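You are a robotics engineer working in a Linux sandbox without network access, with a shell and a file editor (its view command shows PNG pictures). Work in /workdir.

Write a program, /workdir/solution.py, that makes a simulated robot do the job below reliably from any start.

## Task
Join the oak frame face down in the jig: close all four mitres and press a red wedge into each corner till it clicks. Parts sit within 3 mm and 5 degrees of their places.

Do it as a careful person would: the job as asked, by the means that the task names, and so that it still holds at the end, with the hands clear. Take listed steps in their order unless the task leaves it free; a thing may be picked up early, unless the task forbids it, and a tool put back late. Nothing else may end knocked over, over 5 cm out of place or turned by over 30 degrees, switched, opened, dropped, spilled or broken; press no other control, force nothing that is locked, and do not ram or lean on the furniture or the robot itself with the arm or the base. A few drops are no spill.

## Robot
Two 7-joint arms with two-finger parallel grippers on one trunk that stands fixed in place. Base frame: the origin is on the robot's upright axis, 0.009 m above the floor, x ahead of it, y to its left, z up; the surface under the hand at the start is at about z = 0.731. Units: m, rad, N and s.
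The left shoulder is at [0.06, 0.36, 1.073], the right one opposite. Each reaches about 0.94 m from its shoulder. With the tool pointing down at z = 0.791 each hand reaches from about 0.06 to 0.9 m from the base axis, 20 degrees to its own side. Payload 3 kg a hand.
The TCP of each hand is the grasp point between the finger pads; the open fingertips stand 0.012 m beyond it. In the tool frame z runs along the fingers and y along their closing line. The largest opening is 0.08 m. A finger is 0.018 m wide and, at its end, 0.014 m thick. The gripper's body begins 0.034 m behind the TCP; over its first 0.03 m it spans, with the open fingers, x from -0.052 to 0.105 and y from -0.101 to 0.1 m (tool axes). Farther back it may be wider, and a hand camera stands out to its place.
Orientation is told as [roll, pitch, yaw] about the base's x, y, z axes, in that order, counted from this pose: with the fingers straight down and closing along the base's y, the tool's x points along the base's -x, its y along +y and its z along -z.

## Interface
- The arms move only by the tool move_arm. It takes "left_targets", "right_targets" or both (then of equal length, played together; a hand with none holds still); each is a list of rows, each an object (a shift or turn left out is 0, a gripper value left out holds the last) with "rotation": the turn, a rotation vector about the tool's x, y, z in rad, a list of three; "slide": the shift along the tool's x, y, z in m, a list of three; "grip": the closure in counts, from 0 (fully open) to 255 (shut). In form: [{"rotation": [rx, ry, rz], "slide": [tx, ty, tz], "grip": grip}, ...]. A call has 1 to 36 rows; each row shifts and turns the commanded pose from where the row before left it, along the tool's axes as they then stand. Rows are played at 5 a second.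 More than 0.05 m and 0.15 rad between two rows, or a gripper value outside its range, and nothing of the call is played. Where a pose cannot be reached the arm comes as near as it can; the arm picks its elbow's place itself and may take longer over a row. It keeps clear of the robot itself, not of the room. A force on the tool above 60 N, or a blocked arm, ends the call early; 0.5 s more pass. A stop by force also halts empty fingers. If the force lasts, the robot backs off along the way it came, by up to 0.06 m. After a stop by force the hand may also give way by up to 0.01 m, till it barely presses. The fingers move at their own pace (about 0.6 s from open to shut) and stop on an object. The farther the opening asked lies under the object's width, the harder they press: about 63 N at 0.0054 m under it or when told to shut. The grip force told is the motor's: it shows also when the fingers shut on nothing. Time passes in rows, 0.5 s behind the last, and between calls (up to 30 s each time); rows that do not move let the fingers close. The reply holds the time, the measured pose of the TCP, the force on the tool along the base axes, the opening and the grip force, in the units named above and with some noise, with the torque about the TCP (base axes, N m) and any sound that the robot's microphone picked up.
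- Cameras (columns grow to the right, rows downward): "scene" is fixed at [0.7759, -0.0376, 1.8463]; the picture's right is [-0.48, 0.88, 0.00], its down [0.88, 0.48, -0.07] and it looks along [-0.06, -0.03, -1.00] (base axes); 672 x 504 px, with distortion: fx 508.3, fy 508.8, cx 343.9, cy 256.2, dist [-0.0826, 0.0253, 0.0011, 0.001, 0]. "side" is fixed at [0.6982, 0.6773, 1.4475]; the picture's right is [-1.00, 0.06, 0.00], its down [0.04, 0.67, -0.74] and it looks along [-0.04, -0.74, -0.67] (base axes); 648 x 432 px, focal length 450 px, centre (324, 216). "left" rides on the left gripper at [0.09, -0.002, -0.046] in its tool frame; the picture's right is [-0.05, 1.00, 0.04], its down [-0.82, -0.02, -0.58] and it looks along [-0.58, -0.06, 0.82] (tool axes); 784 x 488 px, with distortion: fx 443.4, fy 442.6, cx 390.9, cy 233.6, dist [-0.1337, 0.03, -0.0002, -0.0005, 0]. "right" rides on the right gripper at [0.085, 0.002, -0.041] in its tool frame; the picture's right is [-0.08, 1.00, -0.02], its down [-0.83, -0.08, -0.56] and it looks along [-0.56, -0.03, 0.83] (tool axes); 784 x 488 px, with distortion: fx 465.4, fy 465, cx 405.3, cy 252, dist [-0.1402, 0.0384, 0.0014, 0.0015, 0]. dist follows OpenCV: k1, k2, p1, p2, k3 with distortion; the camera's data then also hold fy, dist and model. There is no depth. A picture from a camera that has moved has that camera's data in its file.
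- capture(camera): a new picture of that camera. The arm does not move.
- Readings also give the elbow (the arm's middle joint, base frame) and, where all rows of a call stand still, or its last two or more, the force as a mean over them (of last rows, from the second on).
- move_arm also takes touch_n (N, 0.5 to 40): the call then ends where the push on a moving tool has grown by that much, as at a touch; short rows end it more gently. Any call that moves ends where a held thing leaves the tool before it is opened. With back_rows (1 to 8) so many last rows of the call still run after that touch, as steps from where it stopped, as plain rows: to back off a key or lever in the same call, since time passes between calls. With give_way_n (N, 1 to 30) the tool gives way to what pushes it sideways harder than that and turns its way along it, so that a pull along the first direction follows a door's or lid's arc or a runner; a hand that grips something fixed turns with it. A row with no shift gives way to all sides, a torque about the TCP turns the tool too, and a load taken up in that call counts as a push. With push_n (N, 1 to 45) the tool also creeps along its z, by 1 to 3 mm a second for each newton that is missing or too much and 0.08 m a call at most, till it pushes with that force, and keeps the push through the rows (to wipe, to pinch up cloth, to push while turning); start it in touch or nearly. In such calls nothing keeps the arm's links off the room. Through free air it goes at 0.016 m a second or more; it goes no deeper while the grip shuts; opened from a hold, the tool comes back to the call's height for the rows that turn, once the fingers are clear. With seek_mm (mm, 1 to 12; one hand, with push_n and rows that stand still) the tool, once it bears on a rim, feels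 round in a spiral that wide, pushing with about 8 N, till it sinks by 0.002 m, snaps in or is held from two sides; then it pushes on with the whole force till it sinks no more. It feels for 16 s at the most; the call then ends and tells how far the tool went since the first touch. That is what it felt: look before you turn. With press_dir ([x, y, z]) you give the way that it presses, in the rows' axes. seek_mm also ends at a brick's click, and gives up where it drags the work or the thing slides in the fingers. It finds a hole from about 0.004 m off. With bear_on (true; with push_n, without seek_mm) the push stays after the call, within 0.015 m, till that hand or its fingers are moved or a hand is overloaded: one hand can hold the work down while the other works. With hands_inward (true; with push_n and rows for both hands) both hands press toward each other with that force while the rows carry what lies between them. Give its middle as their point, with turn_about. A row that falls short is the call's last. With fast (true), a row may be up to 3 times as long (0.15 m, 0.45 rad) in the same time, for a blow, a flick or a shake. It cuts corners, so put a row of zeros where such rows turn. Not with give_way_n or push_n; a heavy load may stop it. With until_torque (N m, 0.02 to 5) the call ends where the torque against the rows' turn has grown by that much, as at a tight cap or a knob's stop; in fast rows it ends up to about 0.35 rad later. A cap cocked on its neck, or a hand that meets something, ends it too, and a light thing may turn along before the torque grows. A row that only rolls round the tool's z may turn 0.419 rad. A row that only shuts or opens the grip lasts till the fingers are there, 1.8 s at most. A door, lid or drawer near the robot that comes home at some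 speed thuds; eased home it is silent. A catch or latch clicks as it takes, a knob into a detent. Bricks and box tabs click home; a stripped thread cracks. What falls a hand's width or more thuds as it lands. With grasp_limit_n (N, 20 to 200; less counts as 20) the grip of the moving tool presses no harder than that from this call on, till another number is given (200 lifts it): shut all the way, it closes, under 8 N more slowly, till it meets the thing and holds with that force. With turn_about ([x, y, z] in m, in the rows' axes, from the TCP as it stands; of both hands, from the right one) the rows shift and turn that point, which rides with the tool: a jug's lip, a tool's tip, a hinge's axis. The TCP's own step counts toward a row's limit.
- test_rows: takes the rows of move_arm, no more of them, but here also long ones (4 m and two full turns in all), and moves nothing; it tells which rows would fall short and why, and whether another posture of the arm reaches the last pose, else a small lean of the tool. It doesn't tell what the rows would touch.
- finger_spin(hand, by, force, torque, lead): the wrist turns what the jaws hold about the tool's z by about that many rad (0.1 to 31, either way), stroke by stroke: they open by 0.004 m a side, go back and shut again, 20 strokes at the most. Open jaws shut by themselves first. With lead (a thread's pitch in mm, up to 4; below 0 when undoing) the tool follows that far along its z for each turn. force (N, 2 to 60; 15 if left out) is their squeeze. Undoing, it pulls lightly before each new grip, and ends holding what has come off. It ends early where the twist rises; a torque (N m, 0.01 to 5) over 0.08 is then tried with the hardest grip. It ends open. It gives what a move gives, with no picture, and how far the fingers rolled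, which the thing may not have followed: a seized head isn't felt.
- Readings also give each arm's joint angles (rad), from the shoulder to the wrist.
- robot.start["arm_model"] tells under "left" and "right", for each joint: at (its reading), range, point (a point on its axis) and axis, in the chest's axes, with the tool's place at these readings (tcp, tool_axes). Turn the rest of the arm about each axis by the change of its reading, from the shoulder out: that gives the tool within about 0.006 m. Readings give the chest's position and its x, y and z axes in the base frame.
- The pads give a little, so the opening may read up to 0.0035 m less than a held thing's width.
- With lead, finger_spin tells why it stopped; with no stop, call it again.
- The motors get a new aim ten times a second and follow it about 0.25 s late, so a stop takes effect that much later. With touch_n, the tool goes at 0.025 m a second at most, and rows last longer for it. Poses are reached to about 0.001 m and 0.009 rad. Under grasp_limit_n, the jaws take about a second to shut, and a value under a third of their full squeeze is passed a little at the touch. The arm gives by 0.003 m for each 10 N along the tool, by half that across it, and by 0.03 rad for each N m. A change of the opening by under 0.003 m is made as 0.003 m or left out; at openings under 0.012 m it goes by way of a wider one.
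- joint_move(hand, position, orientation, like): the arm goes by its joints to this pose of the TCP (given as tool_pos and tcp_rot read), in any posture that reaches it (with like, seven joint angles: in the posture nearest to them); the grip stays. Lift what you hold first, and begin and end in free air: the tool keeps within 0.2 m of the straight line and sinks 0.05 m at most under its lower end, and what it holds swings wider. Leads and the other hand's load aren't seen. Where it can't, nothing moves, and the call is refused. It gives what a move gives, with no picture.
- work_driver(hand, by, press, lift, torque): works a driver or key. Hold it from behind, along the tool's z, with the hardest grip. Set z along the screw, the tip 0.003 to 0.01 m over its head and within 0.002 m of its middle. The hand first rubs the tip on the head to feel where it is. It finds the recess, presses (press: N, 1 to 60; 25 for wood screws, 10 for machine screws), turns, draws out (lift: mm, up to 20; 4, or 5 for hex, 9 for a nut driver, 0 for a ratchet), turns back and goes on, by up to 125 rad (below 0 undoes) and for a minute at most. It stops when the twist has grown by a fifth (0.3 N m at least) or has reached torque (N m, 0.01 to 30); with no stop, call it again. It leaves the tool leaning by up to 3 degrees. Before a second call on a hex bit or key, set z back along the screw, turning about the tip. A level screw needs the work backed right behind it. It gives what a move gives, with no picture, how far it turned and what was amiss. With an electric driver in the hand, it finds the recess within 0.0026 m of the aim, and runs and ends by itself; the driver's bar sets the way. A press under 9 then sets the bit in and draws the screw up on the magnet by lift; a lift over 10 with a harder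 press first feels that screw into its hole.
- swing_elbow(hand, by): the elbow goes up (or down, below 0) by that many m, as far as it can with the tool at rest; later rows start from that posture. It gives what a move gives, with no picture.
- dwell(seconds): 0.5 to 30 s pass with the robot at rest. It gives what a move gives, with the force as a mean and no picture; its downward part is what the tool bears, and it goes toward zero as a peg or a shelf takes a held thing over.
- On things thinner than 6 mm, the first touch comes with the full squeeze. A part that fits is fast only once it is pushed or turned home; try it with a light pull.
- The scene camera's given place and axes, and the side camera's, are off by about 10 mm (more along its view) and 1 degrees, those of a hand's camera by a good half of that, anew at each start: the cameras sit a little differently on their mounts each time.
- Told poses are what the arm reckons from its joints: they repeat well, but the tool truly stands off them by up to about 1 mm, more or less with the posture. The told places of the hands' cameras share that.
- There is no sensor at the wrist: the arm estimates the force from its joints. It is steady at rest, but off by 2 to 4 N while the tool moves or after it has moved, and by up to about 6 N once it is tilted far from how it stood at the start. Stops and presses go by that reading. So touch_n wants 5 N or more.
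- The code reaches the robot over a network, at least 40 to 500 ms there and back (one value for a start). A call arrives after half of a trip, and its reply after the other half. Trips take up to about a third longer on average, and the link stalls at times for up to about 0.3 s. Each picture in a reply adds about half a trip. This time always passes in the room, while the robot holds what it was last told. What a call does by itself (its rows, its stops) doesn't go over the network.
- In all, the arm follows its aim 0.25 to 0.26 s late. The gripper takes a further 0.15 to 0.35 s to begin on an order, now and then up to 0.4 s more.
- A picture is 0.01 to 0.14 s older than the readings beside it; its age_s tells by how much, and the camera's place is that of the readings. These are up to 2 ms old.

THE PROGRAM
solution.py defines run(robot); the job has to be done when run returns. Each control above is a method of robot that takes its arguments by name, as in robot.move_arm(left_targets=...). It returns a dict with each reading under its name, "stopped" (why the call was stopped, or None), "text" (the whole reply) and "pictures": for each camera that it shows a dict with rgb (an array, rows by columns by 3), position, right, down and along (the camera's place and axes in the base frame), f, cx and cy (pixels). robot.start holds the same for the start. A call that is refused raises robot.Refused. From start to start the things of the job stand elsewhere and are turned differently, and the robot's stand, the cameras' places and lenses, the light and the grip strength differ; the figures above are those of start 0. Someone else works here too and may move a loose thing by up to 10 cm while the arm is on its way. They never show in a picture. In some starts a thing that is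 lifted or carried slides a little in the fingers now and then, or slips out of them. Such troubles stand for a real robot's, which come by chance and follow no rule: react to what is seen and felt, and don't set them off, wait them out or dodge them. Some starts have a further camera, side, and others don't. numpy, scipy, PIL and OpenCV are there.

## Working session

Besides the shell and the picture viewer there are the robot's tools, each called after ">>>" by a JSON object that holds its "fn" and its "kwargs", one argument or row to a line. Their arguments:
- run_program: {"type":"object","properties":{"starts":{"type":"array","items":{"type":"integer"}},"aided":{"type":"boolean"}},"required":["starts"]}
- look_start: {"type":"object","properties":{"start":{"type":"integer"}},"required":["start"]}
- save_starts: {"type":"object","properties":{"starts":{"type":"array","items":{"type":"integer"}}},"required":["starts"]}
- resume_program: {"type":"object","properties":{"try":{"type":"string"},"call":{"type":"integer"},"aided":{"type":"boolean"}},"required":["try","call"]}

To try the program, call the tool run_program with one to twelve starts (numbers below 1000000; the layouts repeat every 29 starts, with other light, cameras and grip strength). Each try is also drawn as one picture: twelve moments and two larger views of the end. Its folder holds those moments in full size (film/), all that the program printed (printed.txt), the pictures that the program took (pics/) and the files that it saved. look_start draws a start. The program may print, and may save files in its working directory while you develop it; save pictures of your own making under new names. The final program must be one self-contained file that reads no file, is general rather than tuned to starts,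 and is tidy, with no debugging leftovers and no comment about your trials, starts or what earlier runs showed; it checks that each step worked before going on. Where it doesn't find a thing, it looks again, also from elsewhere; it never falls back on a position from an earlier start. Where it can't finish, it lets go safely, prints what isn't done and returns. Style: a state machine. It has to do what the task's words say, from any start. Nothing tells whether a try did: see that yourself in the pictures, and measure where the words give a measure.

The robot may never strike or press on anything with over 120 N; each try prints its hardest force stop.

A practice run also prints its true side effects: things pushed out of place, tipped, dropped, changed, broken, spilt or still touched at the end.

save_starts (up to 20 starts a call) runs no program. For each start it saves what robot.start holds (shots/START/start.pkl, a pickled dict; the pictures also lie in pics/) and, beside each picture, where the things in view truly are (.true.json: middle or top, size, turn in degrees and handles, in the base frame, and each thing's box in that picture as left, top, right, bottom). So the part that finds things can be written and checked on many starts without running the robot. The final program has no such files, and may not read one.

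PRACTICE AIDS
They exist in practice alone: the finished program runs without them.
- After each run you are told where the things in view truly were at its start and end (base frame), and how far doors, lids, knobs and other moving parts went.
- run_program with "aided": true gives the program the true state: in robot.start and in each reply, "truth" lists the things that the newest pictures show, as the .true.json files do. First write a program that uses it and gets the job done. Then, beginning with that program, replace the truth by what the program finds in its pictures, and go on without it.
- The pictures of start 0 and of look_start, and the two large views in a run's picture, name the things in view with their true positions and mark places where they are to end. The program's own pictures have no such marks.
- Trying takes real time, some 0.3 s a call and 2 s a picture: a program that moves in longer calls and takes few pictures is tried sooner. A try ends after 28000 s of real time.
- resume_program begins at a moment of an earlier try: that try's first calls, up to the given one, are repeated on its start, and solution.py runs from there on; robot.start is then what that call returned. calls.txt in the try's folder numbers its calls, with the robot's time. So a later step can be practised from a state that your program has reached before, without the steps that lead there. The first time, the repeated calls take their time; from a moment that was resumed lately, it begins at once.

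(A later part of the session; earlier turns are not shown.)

View /workdir/runs/018_start6/film.png

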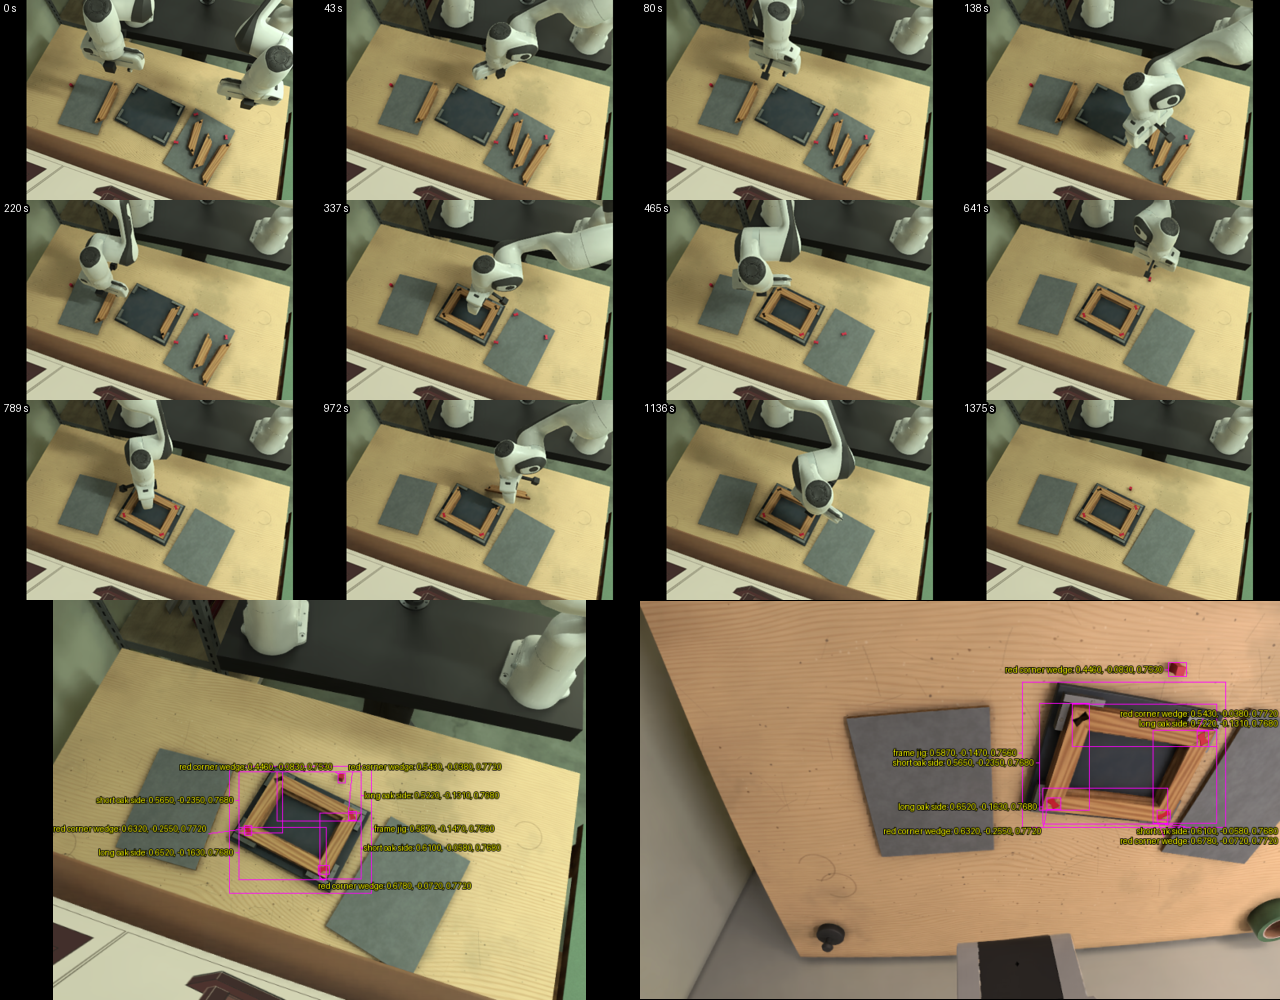

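```bash
cd /workdir && wc -l src/*.py && cat src/50_plan.py
```

```text
  187 src/10_geometry.py
  164 src/20_view.py
  167 src/30_arm.py
   73 src/40_calibrate.py
  147 src/45_find.py
  302 src/50_plan.py
  544 src/60_job.py
 1584 total
# ---------------------------------------------------------------- planning

BOARD = 10 * MM
SIDE_HEIGHT = 22 * MM
RABBET_WALL = np.array([0, -3.5, 11]) * MM
FLIP = Pose(R=turn(X * np.pi))
LEANS = np.radians([0, 10, -10, 20, -20, 28, -28, 36, 42, 48])
FINGERTIPS = box(np.linspace(-9, 9, 13), np.linspace(-14, 14, 15), np.linspace(-8, 12, 21)) * MM


@lru_cache
def hand_points(gap, margin):
    """Points on the gripper's skin in tool axes, the fingers grown sideways by a margin."""
    wide, deep = np.linspace(-1, 1, 9), np.linspace(0, 1, 8)
    finger = np.vstack([box(wide * (9 * MM + margin), gap / 2 + deep * (14.5 * MM + margin), (TIP, 4 * MM, -4 * MM)),
                        box(wide * (11 * MM + margin), gap / 2 + deep * (25 * MM + margin), [-12 * MM])])
    body = box((-0.026, 0, 0.026), np.linspace(-0.104, 0.104, 21), [-0.032])
    fittings = [box([x], wide * 0.05, [z]) for x, z in ((-0.055, -0.042), (0.06, -0.04), (0.09, -0.04), (0.108, -0.054))]
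    return np.vstack([finger, finger * [1, -1, 1], body, *fittings])


def fingertips_at(point, R):
    """The tool pose that has the lowest edge of the shut fingertips at a point."""
    edge = -9 * MM * np.sign(round(R[2, 0], 3))
    return Pose(point - R @ [edge, 0, TIP], R)


def side_grips(side):
    """Ways to hold a side by its rabbet wall, as cost, tool pose in its frame and width. Best with an end in sight."""
    for yaw, lean, shift, depth in itertools.product((0, np.pi), (0, 0.14, -0.14, 0.28, -0.28, 0.43, -0.43),
                                                     np.array([0, 15, -15, 30, -30, 48, -48]) * MM, (11, 7.5)):
        R = attitude(yaw) @ turn(Y * lean)
        tip = (RABBET_WALL - Z * depth * MM + attitude(yaw)[:, 0] * shift) * side.scale + Z * 9 * MM * abs(np.sin(lean))
        cost = 5 * abs(lean) + abs(side.shape.half[0] - 0.075 - shift) / 0.05 + (11 - depth) / 3
        yield cost, Pose(tip - TIP * R[:, 2], R), 29 * MM * side.scale


def wedge_grips(wedge):
    """Ways to hold a wedge by two upright faces, as cost, tool pose in its frame and width. Best by its ends."""
    down = -wedge.pose.R[2]
    for closing in (X, -X, Y, -Y):
        if abs(closing @ down) > 0.3:
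            continue
        along = unit(down - closing * (closing @ down))
        shifts = (0, 4, -4, 12.5, -12.5) if closing[1] and abs(down[2]) > 0.95 else (0, 4, -4)
        for lean, short, shift in itertools.product(np.radians([0, 10, -10, 20, -20, 28, -28, 38, 46]),
                                                    (-1.3, 0, 1.5, 3.2), shifts):
            if lean and abs(shift) > 4:
                continue
            R = np.column_stack([np.cross(closing, along), closing, along]) @ turn(Y * lean)
            cost = 5 * abs(lean) + (short + 1.3) ** 2 / 6 + abs(shift) / 5 + abs(closing[1])
            yield cost, Pose(R @ [shift * MM, 0, -short * MM - TIP], R), 2 * abs(closing) @ wedge.half


def landings(part, pose, tilts=(), rolls=(0,)):
    """Where to let go of a part so that it comes to lie at a pose, as cost and pose. Tilted, it settles by itself.

    A wedge may lie either way round, and rolled over by any of these quarter turns."""
    twins = [Pose(R=turn(Z * yaw) @ turn(X * roll * np.pi / 2))
             for yaw in ((0, np.pi) if part.shape is WEDGE else (0,)) for roll in rolls]
    ways = []
    for tilt in (0 * X, *tilts):
        edge = part.half * (np.cross(unit(tilt), Z) - Z)
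        ways += [(8 * np.sqrt(norm(tilt)), pose @ Pose(edge, turn(tilt)) @ Pose(-edge) @ twin) for twin in twins]
    return ways


class Ground:
    """The table's height and a map of where it is bare; anywhere else a board may lie on it."""

    CELL = 1.5 * MM

    def __init__(self, height):
        self.height = height
        self.points = lattice(np.arange(0.2, 1.15, self.CELL), np.arange(-0.75, 0.75, self.CELL), [height + BOARD])[:, :, 0]
        self.votes = np.zeros(self.points.shape[:2])

    def add(self, view):
        colour, seen = view.from_above(self.points)
        wooden = np.sign(cv2.medianBlur(warmth(colour), 5) - view.arm.wood)
        self.votes += seen * wooden / norm(self.points - view.pose.p) ** 4

    def holds(self, points):
        cells = np.round((points[:, :2] - self.points[0, 0, :2]) / self.CELL).astype(int)
        covered = self.votes[tuple(np.clip(cells, 0, np.array(self.votes.shape) - 1).T)] <= 0
        return points[:, 2] < self.height + np.where(covered, BOARD, MM)


@dataclass(eq=False)
class Place:
    """Where a part belongs in the jig, the part that is there, whether it is home, and the tries to settle it."""
    shape: Shape
    middle: tuple
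    yaw: float
    part: Thing = None
    home: bool = False
    tries: int = 0

    @property
    def upside_down(self):
        return self.part.pose.R[2, 2] < 0

    def pose(self, jig):
        return jig.pose @ Pose(np.array(self.middle) * MM * jig.scale, turn(Z * self.yaw))


@dataclass
class Carry:
    """A plan: an arm takes a part with a grip, its fingers at these gaps before and after, and brings it to a goal."""
    arm: Arm
    part: Thing
    grip: Pose
    width: float
    gaps: tuple
    goal: Pose


class Bench:
    """What is known of the table, the jig and the parts, and the ways in which the arms can get at them."""

    def __init__(self, arms, ground):
        self.arms, self.ground, self.jig = arms, ground, None
        self.seats = [Place(LONG, (0, -67, 11), 0), Place(LONG, (0, 67, 11), np.pi),
                      Place(SHORT, (92, 0, 11), np.pi / 2), Place(SHORT, (-92, 0, 11), -np.pi / 2)]
        self.pockets = [Place(WEDGE, (95 * x, 70 * y, 22), heading([x, -y])) for x in (1, -1) for y in (1, -1)]
        self.loose, self.laid_wedges, self.tried_grips = [], [], []

    def others(self, part=None):
        seated = [seat.part for seat in self.seats if seat.part]
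        return [thing for thing in (self.jig, *self.loose, *seated) if thing is not part]

    def wedges(self):
        return [part for part in self.loose if part.shape is WEDGE] + [pocket.part for pocket in self.pockets if pocket.part]

    def move_jig(self, jig):
        """Take a new measurement of the jig; what lies in it goes with it."""
        for place in self.seats + self.pockets:
            place.part = place.part and place.part.at(jig.pose @ self.jig.pose.inverse() @ place.part.pose)
        self.jig = jig

    def pocket_of(self, part):
        """The pocket in a closed mitre that a part has entered, or None."""
        for pocket in self.pockets if part.shape is WEDGE else ():
            mouth = pocket.pose(self.jig).p
            entered = norm((part.pose.p - mouth)[:2]) < 3 * MM and 1.5 * MM < mouth[2] - part.foot < 0.017
            if entered and all(seat.part for seat in self.next_to(pocket)):
                return pocket
        return None

    def next_to(self, place):
        """The two pockets at a seat's ends, or the two seats that meet at a pocket."""
        return [other for other in (self.seats if place in self.pockets else self.pockets)
                if np.dot(place.middle[:2], other.middle[:2]) > 0]

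    def locked(self, seat):
        return any(pocket.home for pocket in self.next_to(seat))

    def distance(self, point):
        return min(norm(point - arm.shoulder) for arm in self.arms)

    def riders(self, thing):
        """The loose parts that lie on a thing."""
        return [part for part in self.loose if part.foot > thing.foot + 4 * MM and thing.holds(part.edges - Z * 5 * MM).any()]

    def oriented(self, wedge):
        """A wedge looks the same either way up: take it to lie as it was laid there, or else as near upright as may be."""
        top = next((pose.R[:, 2] for pose in reversed(self.laid_wedges) if norm(pose.p - wedge.pose.p) < 0.02), Z)
        return wedge if wedge.pose.R[:, 2] @ top > 0 else wedge.at(wedge.pose @ FLIP)

    def missing(self, *shapes):
        """Whether a part of one of these shapes has still to be found."""
        empty = [place.shape for place in self.seats + self.pockets if not place.part]
        return any(empty.count(shape) > [part.shape for part in self.loose].count(shape) for shape in shapes)

    def free(self, points, part=None):
        return not any(thing.holds(points).any() for thing in (self.ground, *self.others(part)))

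    def play(self, part, pose, grip, width):
        """The room that each finger has beside a part at a pose; 0 where the hand does not fit."""
        for play in (5 * MM, 3.2 * MM, 2 * MM):
            points = (pose @ grip)(hand_points(width + 2 * play, play))
            if points[:, 2].min() > part.at(pose).foot + MM and self.free(points, part):
                return play
        return 0

    @staticmethod
    def strain(arm, tool, steepest=1.0):
        """How awkward a tool pose is for an arm; infinite out of reach, or if the tool leans more than that."""
        slack = arm.slack(tool) if -tool.R[2, 2] > np.cos(steepest) else -1
        return max(0, 1 - slack / 0.024) + 2 * max(0, -arm.side * tool.p[1]) if slack > 0 else np.inf

    def holds_on(self, part):
        """The ways to take hold of a part where it lies, the best grips first, as cost, arm, grip, width and play."""
        grips = wedge_grips(part) if part.shape is WEDGE else side_grips(part)
        for cost, grip, width in sorted(grips, key=lambda grip: grip[0]):
            able = [arm for arm in self.arms if self.strain(arm, part.pose @ grip) < np.inf]
            if able and (play := self.play(part, part.pose, grip, width)):
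                yield from ((cost, arm, grip, width, play) for arm in able)

    def can_lift(self, part):
        return any(self.holds_on(part))

    def plan_carry(self, part, holds, goals, steepest=1.0):
        """The easiest way to bring a part to one of the goals, with the tool leaning no more than that; or None."""
        least, plan = np.inf, None
        for cost, arm, grip, width, before in itertools.takewhile(lambda hold: hold[0] < least, holds):
            tool = part.pose @ grip
            tries = sum(norm(tool.p - old.p) < 0.01 and abs(tool.R[:, 1] @ old.R[:, 1]) > 0.9 for old in self.tried_grips)
            cost += 3 * tries + self.strain(arm, tool, steepest) + 7 * MM / before - 1.4
            for extra, goal in goals if cost < least else ():
                total = cost + extra + self.strain(arm, goal @ grip, steepest)
                after = self.play(part, goal, grip, width) if total < least else 0
                if after and (total := total + 7 * MM / after - 1.4) < least:
                    least, plan = total, Carry(arm, part, grip, width, (width + 2 * before, width + 2 * after), goal)
        return plan

    def plan_fit(self, part, place):
        """A way to bring a part to its place. A wedge is only started in its pocket; a far side may be rolled in."""
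        pose = place.pose(self.jig)
        if part.shape is WEDGE:
            started = pose.moved(Z * (part.half[2] - 3.5 * MM))
            return self.plan_carry(part, self.holds_on(part), landings(part, started), steepest=0.52)
        if self.free(part.at(pose.moved(Z * 3 * MM)).place(part.shape.points * [0.9, 0.8, 1]), part):
            tilts = [-X * tilt for tilt in (0.06, 0.12, 0.2, 0.28)]
            return self.plan_carry(part, self.holds_on(part), landings(part, pose, tilts))
        return None

    def spare_poses(self, part):
        """Poses for a part on the bare table with room round it, those between the arms first."""
        spots = box(self.jig.pose.p[0] + np.arange(-0.27, 0.1, 0.03), np.arange(-0.39, 0.4, 0.03),
                    [self.ground.height + part.half[2]])
        wide = part.half + 0.025
        area = box(np.arange(-wide[0], wide[0], 6 * MM), np.arange(-wide[1], wide[1], 6 * MM), [3 * MM - part.half[2]])
        body = box(*[np.linspace(-0.11, 0.11, 15)] * 2, [0.02 - part.half[2]]) if part.shape is WEDGE else area[:0]
        for spot in sorted(spots, key=lambda spot: norm(spot[:2] - (0.5, 0)) + 0.25 * (not self.free(spot + body, part))):
            for yaw in np.radians([90, -90, 0, 180, 45, -45, 135, -135]):
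                points = Pose(spot, turn(Z * yaw))(area)
                if points[:, 0].min() > self.jig.pose.p[0] - 0.32 and self.free(points, part):
                    yield Pose(spot, turn(Z * yaw))

    def plan_aside(self, part, place):
        """A way to lay a part on the bare table: a side such that it can go on to a place, a wedge nearer to upright."""
        holds, tilts, stages = list(self.holds_on(part)), [], [(0,)]
        if part.shape is WEDGE:
            tilts = [axis * tilt for axis in (X, -X, Y, -Y) for tilt in (0.2, 0.4)]
            stages = [(0,), (1, -1)] if part.pose.R[2, 2] > -0.3 else [(1, -1), (2,)]
        poses = itertools.islice(self.spare_poses(part), 32 if holds else 0)
        for rolls, pose in itertools.product(stages, poses):
            tippable = [(cost, goal) for cost, goal in landings(part, pose, tilts, rolls) if abs(goal.R[0, 2]) < 0.4]
            plan = self.plan_carry(part, holds, tippable)
            if plan and (place.shape is WEDGE or place.shape is not part.shape or self.when_at(part, pose, self.plan_fit, place)):
                return plan
        return None

    @staticmethod
    def when_at(part, pose, question, *details):
        """The answer to a question about a part, were it at another pose."""
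        true_pose, part.pose = part.pose, pose
        answer = question(part, *details)
        part.pose = true_pose
        return answer

    def plan_touch(self, part, *points):
        """An arm and its poses that put the shut fingertips on these points of a part's upper face; or None."""
        arms = sorted(self.arms, key=lambda arm: norm(points[0] - arm.aim.p))
        for lean, arm in itertools.product(LEANS, arms):
            for yaw in yaw_and_lean(arm.aim.R)[0] + np.array(sorted(range(-11, 13), key=abs)) * np.pi / 12:
                poses = [fingertips_at(point, attitude(yaw) @ turn(Y * lean)) for point in points]
                if all(arm.slack(pose) > 4 * MM and self.free(pose(hand_points(0, 2 * MM)) + Z * 2 * MM, part)
                       for pose in poses):
                    return arm, poses
        return None

    def plan_push(self, part, shift, offset=np.zeros(3)):
        """An arm and its two poses that push a part by a shift, or a good stretch of it, with the shut fingertips."""
        way, square = unit(shift), np.radians([0, 180, 90, -90])
        marks = np.linspace(-4 * MM, norm(shift), 3 + int(norm(shift) / 0.008))
        for askew, height, lean, yaw in itertools.product((0, 0.25, -0.25, 0.5, -0.5), (0, 0.4 * part.half[2]), LEANS, square):
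            inside = fingertips_at(part.pose.p + offset + Z * height, attitude(heading(way) + yaw + askew) @ turn(Y * lean))
            back = 0.128
            for step in 0.064 / 2 ** np.arange(10):
                back += step if part.holds(inside(FINGERTIPS) - way * back).any() else -step
            for arm in self.arms:
                poses = list(itertools.takewhile(
                    lambda pose: arm.slack(pose) > -5 * MM and self.free(pose(hand_points(0, 2 * MM)), part),
                    (inside.moved(way * (mark - back)) for mark in marks)))
                if poses and marks[len(poses) - 1] >= min(marks[-1], 0.022):
                    return arm, poses[0], poses[-1]
        return None

    def plan_shove(self, part):
        """A push that brings a part that cannot be gripped to where it can; or None."""
        turns = np.radians([90, -90, 0, 180, 60, -60, 120, -120, 30, -30, 150, -150])
        for share, bearing, distance in itertools.product((0, 0.5, -0.5), turns, (0.02, 0.04, 0.06, 0.09, 0.12, 0.16)):
            way, across, _ = turn(Z * (heading(part.pose.R[:, 0]) + bearing)).T
            clear = all(self.free(part.edges + Z * 3 * MM + way * t * distance, part) for t in np.linspace(0.2, 1.2, 12))
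            if clear and self.when_at(part, part.pose.moved(way * 0.8 * distance), self.can_lift):
                if push := self.plan_push(part, way * distance, across * share * np.ptp(part.corners @ across) / 2):
                    return push
        return None
```

```bash
cd /workdir && head -c 29000 src/60_job.py
```

```text
# ---------------------------------------------------------------- the job

ROUGH_TABLE = 0.74
HEADROOM = 0.062
HOVER = 0.055
MOST_SETBACKS, MOST_SEARCHES, MOST_STEPS = 16, 4, 70
CALIBRATION_VIEWS = [(-2.3, 0, 0.2), (-1.6, 0.3, 0.3), (-0.8, 0.6, 0.28), (-0.8, 0, 0.19), (0, 0.3, 0.34),
                     (0.8, 0.6, 0.19), (0.8, 0, 0.28), (1.6, 0.4, 0.3), (2.3, 0, 0.2)]  # roll, tilt, distance
LOOKOUTS = [(0.04, 0.28), (0.18, 0.32), (-0.14, 0.32), (-0.16, 0.05), (0.16, 0.05), (0.04, 0.45)]  # from the jig


class Job:
    """The state machine. A state is a method that does one step, checks it and returns the next state."""

    def __init__(self, robot):
        self.robot = robot
        self.arms = [Arm(robot, "left"), Arm(robot, "right")]
        self.table = ROUGH_TABLE
        self.bench = self.rough_jig = self.focus = None
        self.place = self.mouth = self.carry = self.push = None
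        self.holding = False
        self.setbacks = self.searches = self.steps = 0

    def run(self):
        state = self.find_jig
        while state:
            log("==", state.__name__)  # DEV
            try:
                state = state()
            except (Setback, self.robot.Refused) as trouble:
                print(f"{state.__name__}: {trouble}")
                log("!!", trouble)  # DEV
                self.setbacks += 1
                state = None if state == self.leave else self.recover if self.setbacks < MOST_SETBACKS else self.leave
        undone = self.undone()
        print("Not done: " + "; ".join(undone) if undone else "The frame is joined and all four wedges are home.")

    def undone(self):
        if not self.bench:
            return ["the jig was not found, so nothing was joined"]
        return [f"the {place.shape.name} at {place.middle[:2]} mm in the jig"
                for place in self.bench.seats + self.bench.pockets if not place.home]

    # ---- moving and looking

    def go(self, arm, goal):
        """Bring a hand to a pose or above it, with the other arm out of the way."""
        for other in self.arms:
            if other is not arm:
                self.cross(other, other.rest)
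        self.cross(arm, goal)

    def cross(self, arm, goal):
        """Travel just high enough for the hand and its load to clear what lies on the table."""
        points = hand_points(OPEN, 0)
        if self.holding and arm is self.carry.arm:
            points = np.vstack([points, self.carry.part.at(self.carry.grip.inverse()).corners])
        level = self.table + HEADROOM - min((points @ pose.R[2]).min() for pose in [arm.aim, *arm.path(goal, 0.05, 0.2)])
        if arm.aim.p[2] < level - 2 * MM and not arm.move(arm.aim.moved(Z * (level - arm.aim.p[2]))):
            raise Setback(f"the {arm.name} hand could not rise")
        arm.travel(goal.moved(Z * max(0, level - goal.p[2])))

    def look_at(self, target, distance, base=0.0, along=None, arms=None):
        """Pictures of a target from above: one, or two from places a base apart. None if no hand gets there."""
        def awkwardness(choice):
            arm, pose = choice
            camera = pose.R @ arm.mount.R
            askew = 0 if along is None else 1 - abs(camera[:, 0] @ along)
            roll = abs(arm.posture(pose)[2] - arm.posture(arm.aim)[2])
            return 2 * np.arccos(-camera[2, 2]) + 2 * askew + 0.15 * roll + norm(pose.p - arm.aim.p)

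        choices = [(arm, arm.viewpoint(target, distance, yaw, tilt)) for arm in arms or self.arms
                   for yaw in np.arange(16) * np.pi / 8 for tilt in (-0.1, 0.2, 0.5, 0.8)]
        for arm, pose in sorted(choices, key=awkwardness):
            step = pose.R @ arm.mount.R @ [0.45, 0.22, 0] * base
            poses = [pose.moved(step), pose.moved(-step)] if base else [pose]
            if all(arm.slack(pose) > 0.012 and pose.p[2] > self.table + HEADROOM + TIP for pose in poses):
                return [self.look_from(arm, pose) for pose in poses]
        return []

    def look_from(self, arm, pose):
        self.go(arm, pose)
        view = arm.look()
        if self.bench:
            self.bench.ground.add(view)
        return view

    def lower(self, arm, *poses):
        """Come down through poses, the last part of the way by touch. Gives how far above the last one it ended."""
        if not arm.move(Pose([*poses[0].p[:2], poses[-1].p[2] + 0.026], poses[0].R)):
            raise Setback(f"the {arm.name} hand stopped on its way down")
        arm.move(*poses, step=2.5 * MM, touch_n=8)
        log("   lowered", (arm.tool.p - poses[-1].p) * 1000, np.degrees(rotvec(arm.tool.R @ poses[-1].R.T)))  # DEV
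        return arm.tool.p[2] - poses[-1].p[2]

    def let_go(self):
        arm = self.carry.arm
        arm.grip(self.carry.gaps[1])
        self.holding = False
        arm.move(arm.aim.moved(Z * 0.03), step=0.01)

    def point_at(self, part, *points):
        """Bring shut fingertips above the first of some points on a part. Gives the arm and its pose for each."""
        touch = self.bench.plan_touch(part, *points)
        if not touch:
            raise Setback(f"no hand can press on the {part.shape.name}")
        arm, poses = touch
        if arm.aim.differs(poses[0], 0.06, 0.2):
            self.go(arm, poses[0])
        arm.move(poses[0].moved(Z * 0.022), gap=0, rest=2)
        return arm, *poses

    def press(self, part, point, forces):
        """Press on a part with one force after another till it clicks. True if it did."""
        arm, pose = self.point_at(part, point)
        clicks = arm.clicks
        for force in forces:
            arm.move(pose.moved(-Z * 0.028), step=1.2 * MM, touch_n=force)
            log("   press", force, (arm.tool.p - pose.p) * 1000, arm.clicks - clicks)  # DEV
            if arm.clicks > clicks:
                break
        arm.move(pose.moved(Z * 0.03), step=0.01)
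        return arm.clicks > clicks

    def stands_proud(self, pocket):
        """Feel, lightly, whether the wedge in a pocket rests on its catch, a little above the wood beside it."""
        bench = self.bench
        mouth = pocket.pose(bench.jig).p
        wall = min((seat.part.place(RABBET_WALL) for seat in bench.next_to(pocket)), key=bench.distance)
        arm, on_wood, on_wedge = self.point_at(pocket.part, mouth + unit(wall - mouth) * 0.032, mouth)
        clicks = arm.clicks
        arm.move(on_wood.moved(-Z * 0.012), step=2 * MM, touch_n=8)
        arm.move(arm.tool.moved(-Z * 2 * MM), rest=2)
        wood = arm.tool.p[2]
        arm.move(on_wood.moved(Z * 0.016), on_wedge.moved(Z * 0.016), step=0.01, rest=1)
        arm.move(Pose([*on_wedge.p[:2], wood - 1.3 * MM], on_wedge.R), step=1.5 * MM, rest=2, touch_n=10)
        height = arm.tool.p[2] - wood
        log("   proud %.1f wood %.1f" % (height * 1000, (wood - on_wood.p[2]) * 1000))  # DEV
        arm.move(on_wedge.moved(Z * 0.03), step=0.01)
        pocket.home = arm.clicks > clicks
        return height > 0.5 * MM

    def nudge(self, arm, start, end):
        """Push with the shut fingertips from one pose to another, stopping at anything that resists."""
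        self.go(arm, start)
        arm.grip(0)
        if self.lower(arm, start) < 2 * MM:
            arm.move(end, step=2.5 * MM, touch_n=9)
            log("   nudged", (arm.tool.p - end.p) * 1000, (end.p - start.p) * 1000)  # DEV
        back = arm.aim.moved(unit(start.p - end.p) * 3 * MM)
        arm.move(back, back.moved(Z * 0.04), step=0.01)

    # ---- measuring

    def parts_near(self, spot, along=None, arms=None):
        """From close by: the sides that lie along a line through a spot or, with no line, the wedge there."""
        scale = self.bench.jig.scale
        if along is None:
            views = self.look_at(spot, 0.17, 0.08, arms=arms) or self.look_at(spot, 0.26, 0.1, arms=arms)
            return [wedge] if views and (wedge := find_wedge(views, spot, scale)) else []
        views = self.look_at(spot, 0.27, 0.1, along, arms)
        sides = find_sides(views, spot[2] - SIDE_HEIGHT / 2, scale) if views else []
        sides = [side for side in sides if side.support > 0.42
                 and np.mean([view.shows(view.project(side.edges)) for view in views]) > (0.7 if norm(side.pose.p - spot) < 0.025 else 0.9)]
        return sides + [wedge for side in sides for wedge in wedges_in(side)]

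    def adopt(self, parts):
        """Take note of parts that are new: as loose, or as started in a pocket."""
        bench = self.bench
        for part in parts:
            part = bench.oriented(part) if part.shape is WEDGE else part
            if pocket := bench.pocket_of(part):
                pocket.part = pocket.part or part
            elif not any(overlap(part, other) for other in bench.others(bench.jig)):
                log("   adopt", desc(part), terr(part))  # DEV
                bench.loose.append(part)

    def measure_jig(self, arms=None):
        """Fit the jig anew and see which of its seats have a side in them. Sides that a wedge locks stay as they are."""
        bench = self.bench
        views = self.look_at(bench.jig.pose.p, 0.32, 0.13, bench.jig.pose.R[:, 0], arms)
        if not views:
            raise Setback("no hand can look at the jig")
        jig = fit(bench.jig, views, spread(2, 2, 0.05, 1), bench.others(bench.jig))
        log("   jig", desc(jig), terr(jig))  # DEV
        if jig.support < 0.35:
            jig = find_jig(views, self.table, MM)
        if jig is None:
            self.rough_jig = None
            raise Setback("the jig is not where it was")
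        bench.move_jig(jig)
        for seat in itertools.filterfalse(bench.locked, bench.seats):
            self.measure_seat(seat)

    def measure_seat(self, seat):
        """See in the jig's latest views whether a side is home in a seat, or nearly so."""
        bench, views = self.bench, self.bench.jig.views
        due = Thing(seat.shape, seat.pose(bench.jig), bench.jig.scale)
        side = fit(due, views, spread(0.7, 0.3, 0.01, 0.4), bench.others(seat.part), search=False)
        askew = fit(due, views, spread(2, 4, 1.5, 1), bench.others(seat.part))
        gain = askew.support - side.support  # DEV
        side = askew if askew.support > side.support + 0.14 else side
        there, offsets = is_oak(side), side.corners - due.corners
        if there:  # DEV
            log("   seat", desc(side.at(due.pose.inverse() @ side.pose)), norm(offsets).max() * 1000, gain)  # DEV
        seat.home = there and norm(offsets).max() < 1.8 * MM
        near = there and norm(offsets).max() < 0.012 and (offsets @ due.pose.R[:, 1]).min() > -3 * MM
        seat.part = due if seat.home else side if near and seat.tries < 2 else None
        if seat.part:
            bench.loose = [part for part in bench.loose if not overlap(part, side)]
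        for pocket in () if seat.part else bench.next_to(seat):
            pocket.part = None

    def measure_pocket(self, arm):
        """Fit the mouth of the pocket that is to be filled, from close by."""
        due = Thing(POCKET, self.place.pose(self.bench.jig), self.bench.jig.scale)
        views = self.look_at(due.pose.p, 0.16, 0.08, arms=[arm])
        self.mouth = fit(due, views, spread(0.8, 0.5, 0.01, 0.5)) if views else due
        log("   pocket", desc(self.mouth.at(due.pose.inverse() @ self.mouth.pose)))  # DEV
        if self.mouth.support < 0.35:
            raise Setback("the pocket is not where it should be")

    def update_grip(self, view):
        """See whether the load has slid in the fingers, and allow for it."""
        carry = self.carry
        held, view = carry.part.at(carry.grip.inverse()), view.within(carry.arm.tool)
        seen = fit(held, [view], spread(3, 2, 3, 0.3) * [1, 0.1, 1, 0.1, 1, 1, 0])
        slid = held.at(held.pose.moved((seen.pose.p - held.pose.p) * (X + Z), rotvec(seen.pose.R @ held.pose.R.T) * Y))
        log("   held %.2f" % seen.support, (seen.pose.p - held.pose.p) * 1000, np.degrees(rotvec(seen.pose.R @ held.pose.R.T)), terr(held.at(carry.arm.tool @ held.pose), carry.arm.tool.R))  # DEV
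        if seen.support > 0.3 and norm(slid.corners - held.corners).max() > 1.2 * MM:
            carry.grip = slid.pose.inverse()
            log("   SLID")  # DEV

    # ---- states

    def find_jig(self):
        """Find the jig roughly: with the fixed cameras, else with those on the hands."""
        for arm in self.arms:
            self.cross(arm, arm.rest)
        fixed = (View(self.robot.capture(camera=name)["pictures"][name])
                 for name in ("scene", "side") if name in self.robot.start["pictures"])
        moving = (view for x, y in itertools.product((0.7, 0.55), (0, 0.2, -0.2))
                  for view in self.look_at(np.array([x, y, self.table]), 0.42, along=Y))
        for view in itertools.chain(fixed, moving) if self.setbacks % 2 == 0 else moving:
            if jig := find_jig([view], self.table, 1.5 * MM):
                self.rough_jig, self.focus = jig.pose, jig.pose.p
                return self.fit_jig if self.bench else self.calibrate
        raise Setback("the jig is not in sight")

    def calibrate(self):
        """Settle how the cameras sit on the hands, and the table's height."""
        views, heights = [], []
        for arm in self.arms:
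            middle = np.append(self.focus[:2] + (-0.15 - 0.02 * (self.setbacks % 3), 0.1 * arm.side), self.table)
            yaw = heading(middle - arm.shoulder) - arm.side * np.pi / 4
            poses = [arm.viewpoint(middle, distance, yaw + roll, tilt) for roll, tilt, distance in CALIBRATION_VIEWS]
            own = [self.look_from(arm, pose) for pose in poses if arm.slack(pose) > 0]
            arm.correction, arm.wood, height = calibrate(own, middle)
            views += own
            heights.append(height)
        self.table = np.mean(heights)
        self.bench = Bench(self.arms, Ground(self.table))
        for view in views:
            self.bench.ground.add(view)
        return self.fit_jig

    def fit_jig(self):
        """Measure the jig's place and size from close by."""
        views = self.look_at(np.append(self.rough_jig.p[:2], self.table), 0.35, 0.13, self.rough_jig.R[:, 0])
        jig = views and find_jig(views, self.table, MM)
        if not jig:
            self.rough_jig = None
            raise Setback("the jig is not where it seemed to be")
        log("   jig", desc(jig), terr(jig))  # DEV
        self.bench.move_jig(jig)
        return self.survey

    def survey(self):
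        """Look over the table, starting where the last trouble was, till every part is accounted for."""
        bench, height = self.bench, self.table + BOARD + 0.012 * (self.setbacks % 3 == 2)
        drift = turn(Z * 2.4 * self.setbacks) @ X * 0.03
        around = [bench.jig.pose.p + drift + (x, y * side, 0) for x, y in LOOKOUTS for side in (-1, 1)]
        for target in [self.focus] * (self.steps > 0) + around:
            for view in self.look_at(np.append(target[:2], height), 0.4, along=Y) if bench.missing(LONG, SHORT, WEDGE) else ():
                for side in find_sides([view], height, bench.jig.scale) if bench.missing(LONG, SHORT) else ():
                    if bench.missing(LONG, SHORT) and not any(overlap(side, other) for other in bench.others(bench.jig)):
                        self.adopt(self.parts_near(side.pose.p, side.pose.R[:, 0]))
                for blob in red_blobs(view, height + 5 * MM):
                    ray = view.hit(middle_of(blob), self.table + np.linspace(0, 0.05, 12)[:, None])
                    known = any(norm(ray - wedge.pose.p).min() < 0.01 for wedge in bench.wedges())
                    if bench.missing(WEDGE) and not known:
                        self.adopt(self.parts_near(ray[4]))
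        return self.choose

    def choose(self):
        """Decide on the next step. The sides come first. No wedge is pressed till all four rest on their catches,
        because one that is upside down sinks past its catch and only comes out with a side that is still free."""
        bench = self.bench
        self.steps += 1
        if self.steps > MOST_STEPS:
            return self.leave
        for self.place in bench.seats:
            if self.place.part and not self.place.home:
                return self.settle_side
        seats = [seat for seat in bench.seats if not seat.part]
        if not seats and (state := self.choose_way_out()):
            return state
        places = seats or [pocket for pocket in bench.pockets if not pocket.part]
        if places and self.searches < MOST_SEARCHES:
            if state := self.choose_part(places):
                self.searches = 0
                return state
            self.searches += 1
            bench.loose.clear()
            raise Setback(f"no {places[0].shape.name} is in sight and within reach")
        for self.place in () if seats else bench.pockets:
            if self.place.part and not self.place.home and not self.place.upside_down:
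                return self.press_wedge
        return self.check_frame

    def choose_way_out(self):
        """Plan to lift out a side that carries an upside-down wedge with it, and as few others as may be."""
        bench = self.bench
        for seat in sorted(bench.seats, key=lambda seat: sum(bool(pocket.part) for pocket in bench.next_to(seat))):
            pockets = [pocket for pocket in bench.next_to(seat) if pocket.part]
            if any(pocket.upside_down for pocket in pockets) and not bench.locked(seat):
                if carry := bench.plan_aside(seat.part, seat):
                    bench.laid_wedges += [carry.goal @ seat.part.pose.inverse() @ pocket.part.pose for pocket in pockets]
                    bench.loose.append(seat.part)
                    seat.part, seat.home = None, False
                    self.carry, self.place = carry, None
                    return self.pick
        return None

    def choose_part(self, places):
        """Plan to fill one of the places, the farthest first; failing that, to bring a part into a better position."""
        bench = self.bench
        places.sort(key=lambda place: -bench.distance(place.pose(bench.jig).p))
        parts = sorted(bench.loose, key=lambda part: (norm(part.pose.p - self.focus) > 0.03, bench.distance(part.pose.p)))
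        pairs = [(part, place) for place in (places if any(seat.home for seat in bench.seats) else places[:1])
                 for part in parts if part.shape is place.shape and not bench.riders(part)]
        awkward = [rider for part in parts for rider in bench.riders(part)]
        awkward += [part for part in parts if part.shape is places[0].shape and part.pose.R[2, 2] < 0.7]
        on_jig = [(part, places[0]) for part in bench.riders(bench.jig)]
        for planner, candidates in ((bench.plan_aside, [(part, places[0]) for part in awkward]),
                                    (bench.plan_fit, pairs), (bench.plan_aside, pairs + on_jig)):
            for part, place in candidates:
                if carry := planner(part, place):
                    self.carry, self.place = carry, place if planner == bench.plan_fit else None
                    return self.sight_place if self.place else self.pick
        for part in dict(pairs + on_jig):
            if not bench.can_lift(part) and (push := bench.plan_shove(part)):
                self.push = push
                bench.loose.remove(part)
                return self.shove
        return None

    def sight_place(self):
        """Measure the place with the hand that is to fill it, so that the hand's own errors cancel."""
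        carry, before = self.carry, self.place.pose(self.bench.jig)
        if carry.part.shape is WEDGE:
            self.measure_pocket(carry.arm)
        elif self.bench.jig.views[0].arm is not carry.arm:
            self.measure_jig([carry.arm])
        carry.goal = before.inverse() @ carry.goal
        return self.pick if carry.part in self.bench.loose and not self.place.part else self.choose

    def pick(self):
        bench, carry = self.bench, self.carry
        arm, part = carry.arm, carry.part
        log("   plan", arm.name, desc(part), "grip", carry.grip.p * 1000, np.degrees(yaw_and_lean(carry.grip.R)[1]), np.array(carry.gaps) * 1000, desc(part.at(carry.goal)))  # DEV
        bench.loose.remove(part)
        self.focus = part.pose.p
        views = part.views
        if not views or views[0].arm is not arm:
            views = self.look_at(part.pose.p, 0.17 + part.half[0], 0.09, part.pose.R[:, 0], [arm]) or views
        self.go(arm, (part.pose @ carry.grip).moved(Z * HOVER))
        arm.grip(carry.gaps[0])
        view = arm.look()
        carry.part = part = fit(part, [*views, view], spread(1, 1.5, 0.1, 0.5, 0.3 * MM / part.half[0]), bench.others())
        log("   hover %.2f" % fit(part, [view], spread(0.3, 0.3, 0.3, 0.3), bench.others(), search=False).support, desc(part), terr(part))  # DEV
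        if fit(part, [view], spread(0.3, 0.3, 0.3, 0.3), bench.others(), search=False).support < 0.33:
            raise Setback(f"the {part.shape.name} is not where it was")
        tool = part.pose @ carry.grip
        bench.tried_grips.append(tool)
        if self.lower(arm, tool.moved(unit(Z - tool.R[:, 1] * tool.R[2, 1]) * 0.015), tool) > 1.5 * MM:
            raise Setback(f"the fingers met something beside the {part.shape.name}")
        carry.grip = carry.grip.moved(carry.grip.R @ (tool.local(arm.tool.p) * [1, 0, 1]))
        arm.grip(0)
        if not -4.5 * MM < arm.gap - carry.width < 1.5 * MM:
            arm.grip(max(carry.gaps[0], arm.gap + 5 * MM))
            raise Setback(f"the fingers missed the {part.shape.name}")
        self.holding = True
        if self.place is None:
            return self.lay_aside
        return self.start_wedge if part.shape is WEDGE else self.lay_side

    def bring(self, pose):
        """Carry the load to above a pose and see how it lies in the fingers."""
        carry = self.carry
        self.go(carry.arm, (pose @ carry.grip).moved(Z * 0.045))
        self.focus = pose.p
        view = carry.arm.look()
        if carry.arm.gap < carry.width - 5 * MM:
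            raise Setback(f"the {carry.part.shape.name} slipped from the fingers")
        if carry.part.shape is not WEDGE:
            self.update_grip(view)
        else:  # DEV
            log("   heldw", terr(carry.part.at(carry.arm.tool @ carry.grip.inverse()), carry.arm.tool.R))  # DEV
        return view

    def lay_side(self):
        """Lower a side into its seat, a little outside of it while it passes its neighbours' mitres."""
        bench, carry, seat = self.bench, self.carry, self.place
        goal = seat.pose(bench.jig) @ carry.goal
        self.bring(goal)
        arm, tool = carry.arm, goal @ carry.grip
        way = np.array([(0, -4, 17.5), (0, 0.4, 16), (0, 0.4, 7), (0, 0, 0)]) * MM * bench.jig.scale
        if not any(self.lower(arm, *(tool.moved(goal.R @ (offset + X * shift * MM)) for offset in way)) < 0.012
                   for shift in (0, 1.5, -1.5)):
            raise Setback(f"the {seat.shape.name} does not go into its seat")
        arm.grip(min(carry.gaps[1], carry.width + 4 * MM + 0.016 * abs(goal.R[2, 1])))
        self.holding = False
        flat = seat.pose(bench.jig)
        pad = np.sort(flat.local(tool(box((-9 * MM, 9 * MM), (-arm.gap / 2, arm.gap / 2), [TIP])))[:, 1])[2]
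        arm.move(tool, tool.moved(-flat.R[:, 1] * (pad - 11 * MM * bench.jig.scale + 0.5 * MM)), step=2.5 * MM, touch_n=8)
        log("   pushed", (arm.tool.p - tool.p) @ flat.R * 1000, pad * 1000 - 11 * bench.jig.scale + 0.5)  # DEV
        clear = Pose(arm.aim.p + flat.R @ [0, 2.5 * MM, 2 * MM], tool.R)
        arm.move(clear, clear.moved(Z * 0.043), step=0.008, gap=carry.gaps[1])
        seat.tries = 0
        self.measure_jig([arm])
        if not seat.part:
            raise Setback(f"the {seat.shape.name} does not lie true in its seat")
        return self.choose

    def settle_side(self):
        """Bring home a side that is nearly in its seat: press down its high end, or push it out against the bars."""
        bench, seat, side = self.bench, self.place, self.place.part
        flat = seat.pose(bench.jig)
        high = max(side.place(RABBET_WALL - Y * 5 * MM + np.outer((-0.6, 0.6), X) * side.shape.half), key=lambda end: end[2])
        self.focus = side.pose.p
        seat.tries += 1
        if flat.local(high)[2] > side.half[2] + 1.5 * MM:
            self.press(side, high, [15])
        elif push := bench.plan_push(side, -flat.R[:, 1] * (abs(flat.local(side.pose.p)[1]) + 0.7 * MM)):
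            self.nudge(*push)
        self.measure_jig()
        return self.survey

    def start_wedge(self):
        """Set a wedge into the mouth of its pocket."""
        carry = self.carry
        view = self.bring(self.mouth.pose @ carry.goal)
        mouth = fit(self.mouth, [*self.mouth.views, view], spread(0.5, 0.5, 0.01, 0.3), search=False)
        log("   mouth %.2f" % fit(mouth, [view], spread(0.3, 0.3, 0.1, 0.3), search=False).support, (mouth.pose.p - self.mouth.pose.p) * 1000)  # DEV
        if fit(mouth, [view], spread(0.3, 0.3, 0.1, 0.3), search=False).support < 0.2:
            raise Setback("the pocket is not where it was")
        tool = mouth.pose @ carry.goal @ carry.grip
        across = unit(np.cross(tool.R[:, 1], Z))
        if not any(self.lower(carry.arm, tool.moved(across * shift * MM)) < 1.2 * MM for shift in (0, 1.2, -1.2)):
            raise Setback("the wedge does not go into its pocket")
        self.let_go()
        self.place.part = carry.part.at(mouth.pose.moved(-Z * carry.part.half[2]))
        return self.feel_wedge

    def feel_wedge(self):
        """Check that a started wedge rests on its catch. One that lies deeper is tried at once."""
        return self.choose if self.stands_proud(self.place) or self.place.home else self.press_wedge

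    def press_wedge(self):
        """Press a started wedge down with the shut fingertips, harder each time, till it clicks."""
        pocket, wedge = self.place, self.place.part
        self.focus = pocket.pose(self.bench.jig).p
        pocket.home = self.press(wedge, self.focus, (14, 23, 32, 40))
        if pocket.home:
            return self.choose
        if not is_red(wedge, self.look_at(self.focus, 0.2, 0.08)):
            pocket.part = None
        elif not self.stands_proud(pocket) and not pocket.home:
            pocket.part = wedge.at(wedge.pose @ FLIP)
            self.bench.laid_wedges.append(pocket.part.pose)
        raise Setback("a wedge did not click")

    def lay_aside(self):
        """Ease the load out from where it lies and put it down on the bare table, to be taken up anew."""
        carry = self.carry
        carry.arm.move(carry.arm.aim.moved(Z * 0.024), step=2.5 * MM, touch_n=15)
        self.bring(carry.goal)
        self.lower(carry.arm, carry.goal @ carry.grip)
        self.let_go()
        if carry.part.shape is WEDGE:
            self.bench.laid_wedges.append(carry.goal)
            self.adopt(self.parts_near(carry.goal.p))
        else:
            self.adopt(self.parts_near(carry.goal.p, carry.goal.R[:, 0]))
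            self.measure_jig()
        return self.survey

    def shove(self):
        """Push a part that cannot be gripped into the open."""
        self.focus = self.push[-1].p
        self.nudge(*self.push)
        self.setbacks += 1
        return self.survey

    def check_frame(self):
        """A last look: four sides in their seats and a wedge in each corner."""
        bench = self.bench
        self.measure_jig()
        for pocket in bench.pockets:
            pocket.home = pocket.home and (is_red(pocket.part, bench.jig.views)
                                           or is_red(pocket.part, self.look_at(pocket.part.pose.p, 0.2, 0.08)))
        for seat in filter(bench.locked, bench.seats):
            self.measure_seat(seat)
        return self.leave

    def recover(self):
        """Put back what is held, lift the hands, and take stock again."""
        if self.holding:
            carry, self.focus = self.carry, self.carry.arm.tool.p
            carry.arm.grip(0)
            if carry.arm.gap > 4 * MM:
                self.bring(carry.part.pose)
                self.lower(carry.arm, carry.part.pose @ carry.grip)
            carry.gaps = carry.gaps[::-1]
            self.let_go()
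        if not (self.rough_jig and self.bench and self.bench.jig):
            return self.find_jig
        self.measure_jig()
        return self.survey

    def leave(self):
        """Set down what is still held and take both hands away."""
        if self.holding:
            arm = self.carry.arm
            arm.move(Pose([*arm.aim.p[:2], self.table + TIP], arm.aim.R), step=3 * MM, touch_n=8)
            self.let_go()
        for arm in sorted(self.arms, key=lambda arm: arm.aim.p[2]):
            self.cross(arm, arm.rest)
        return None


def run(robot):
    Job(robot).run()
```

```bash
cd /workdir && tail -c +29001 src/60_job.py
```

```text
(no output)
```

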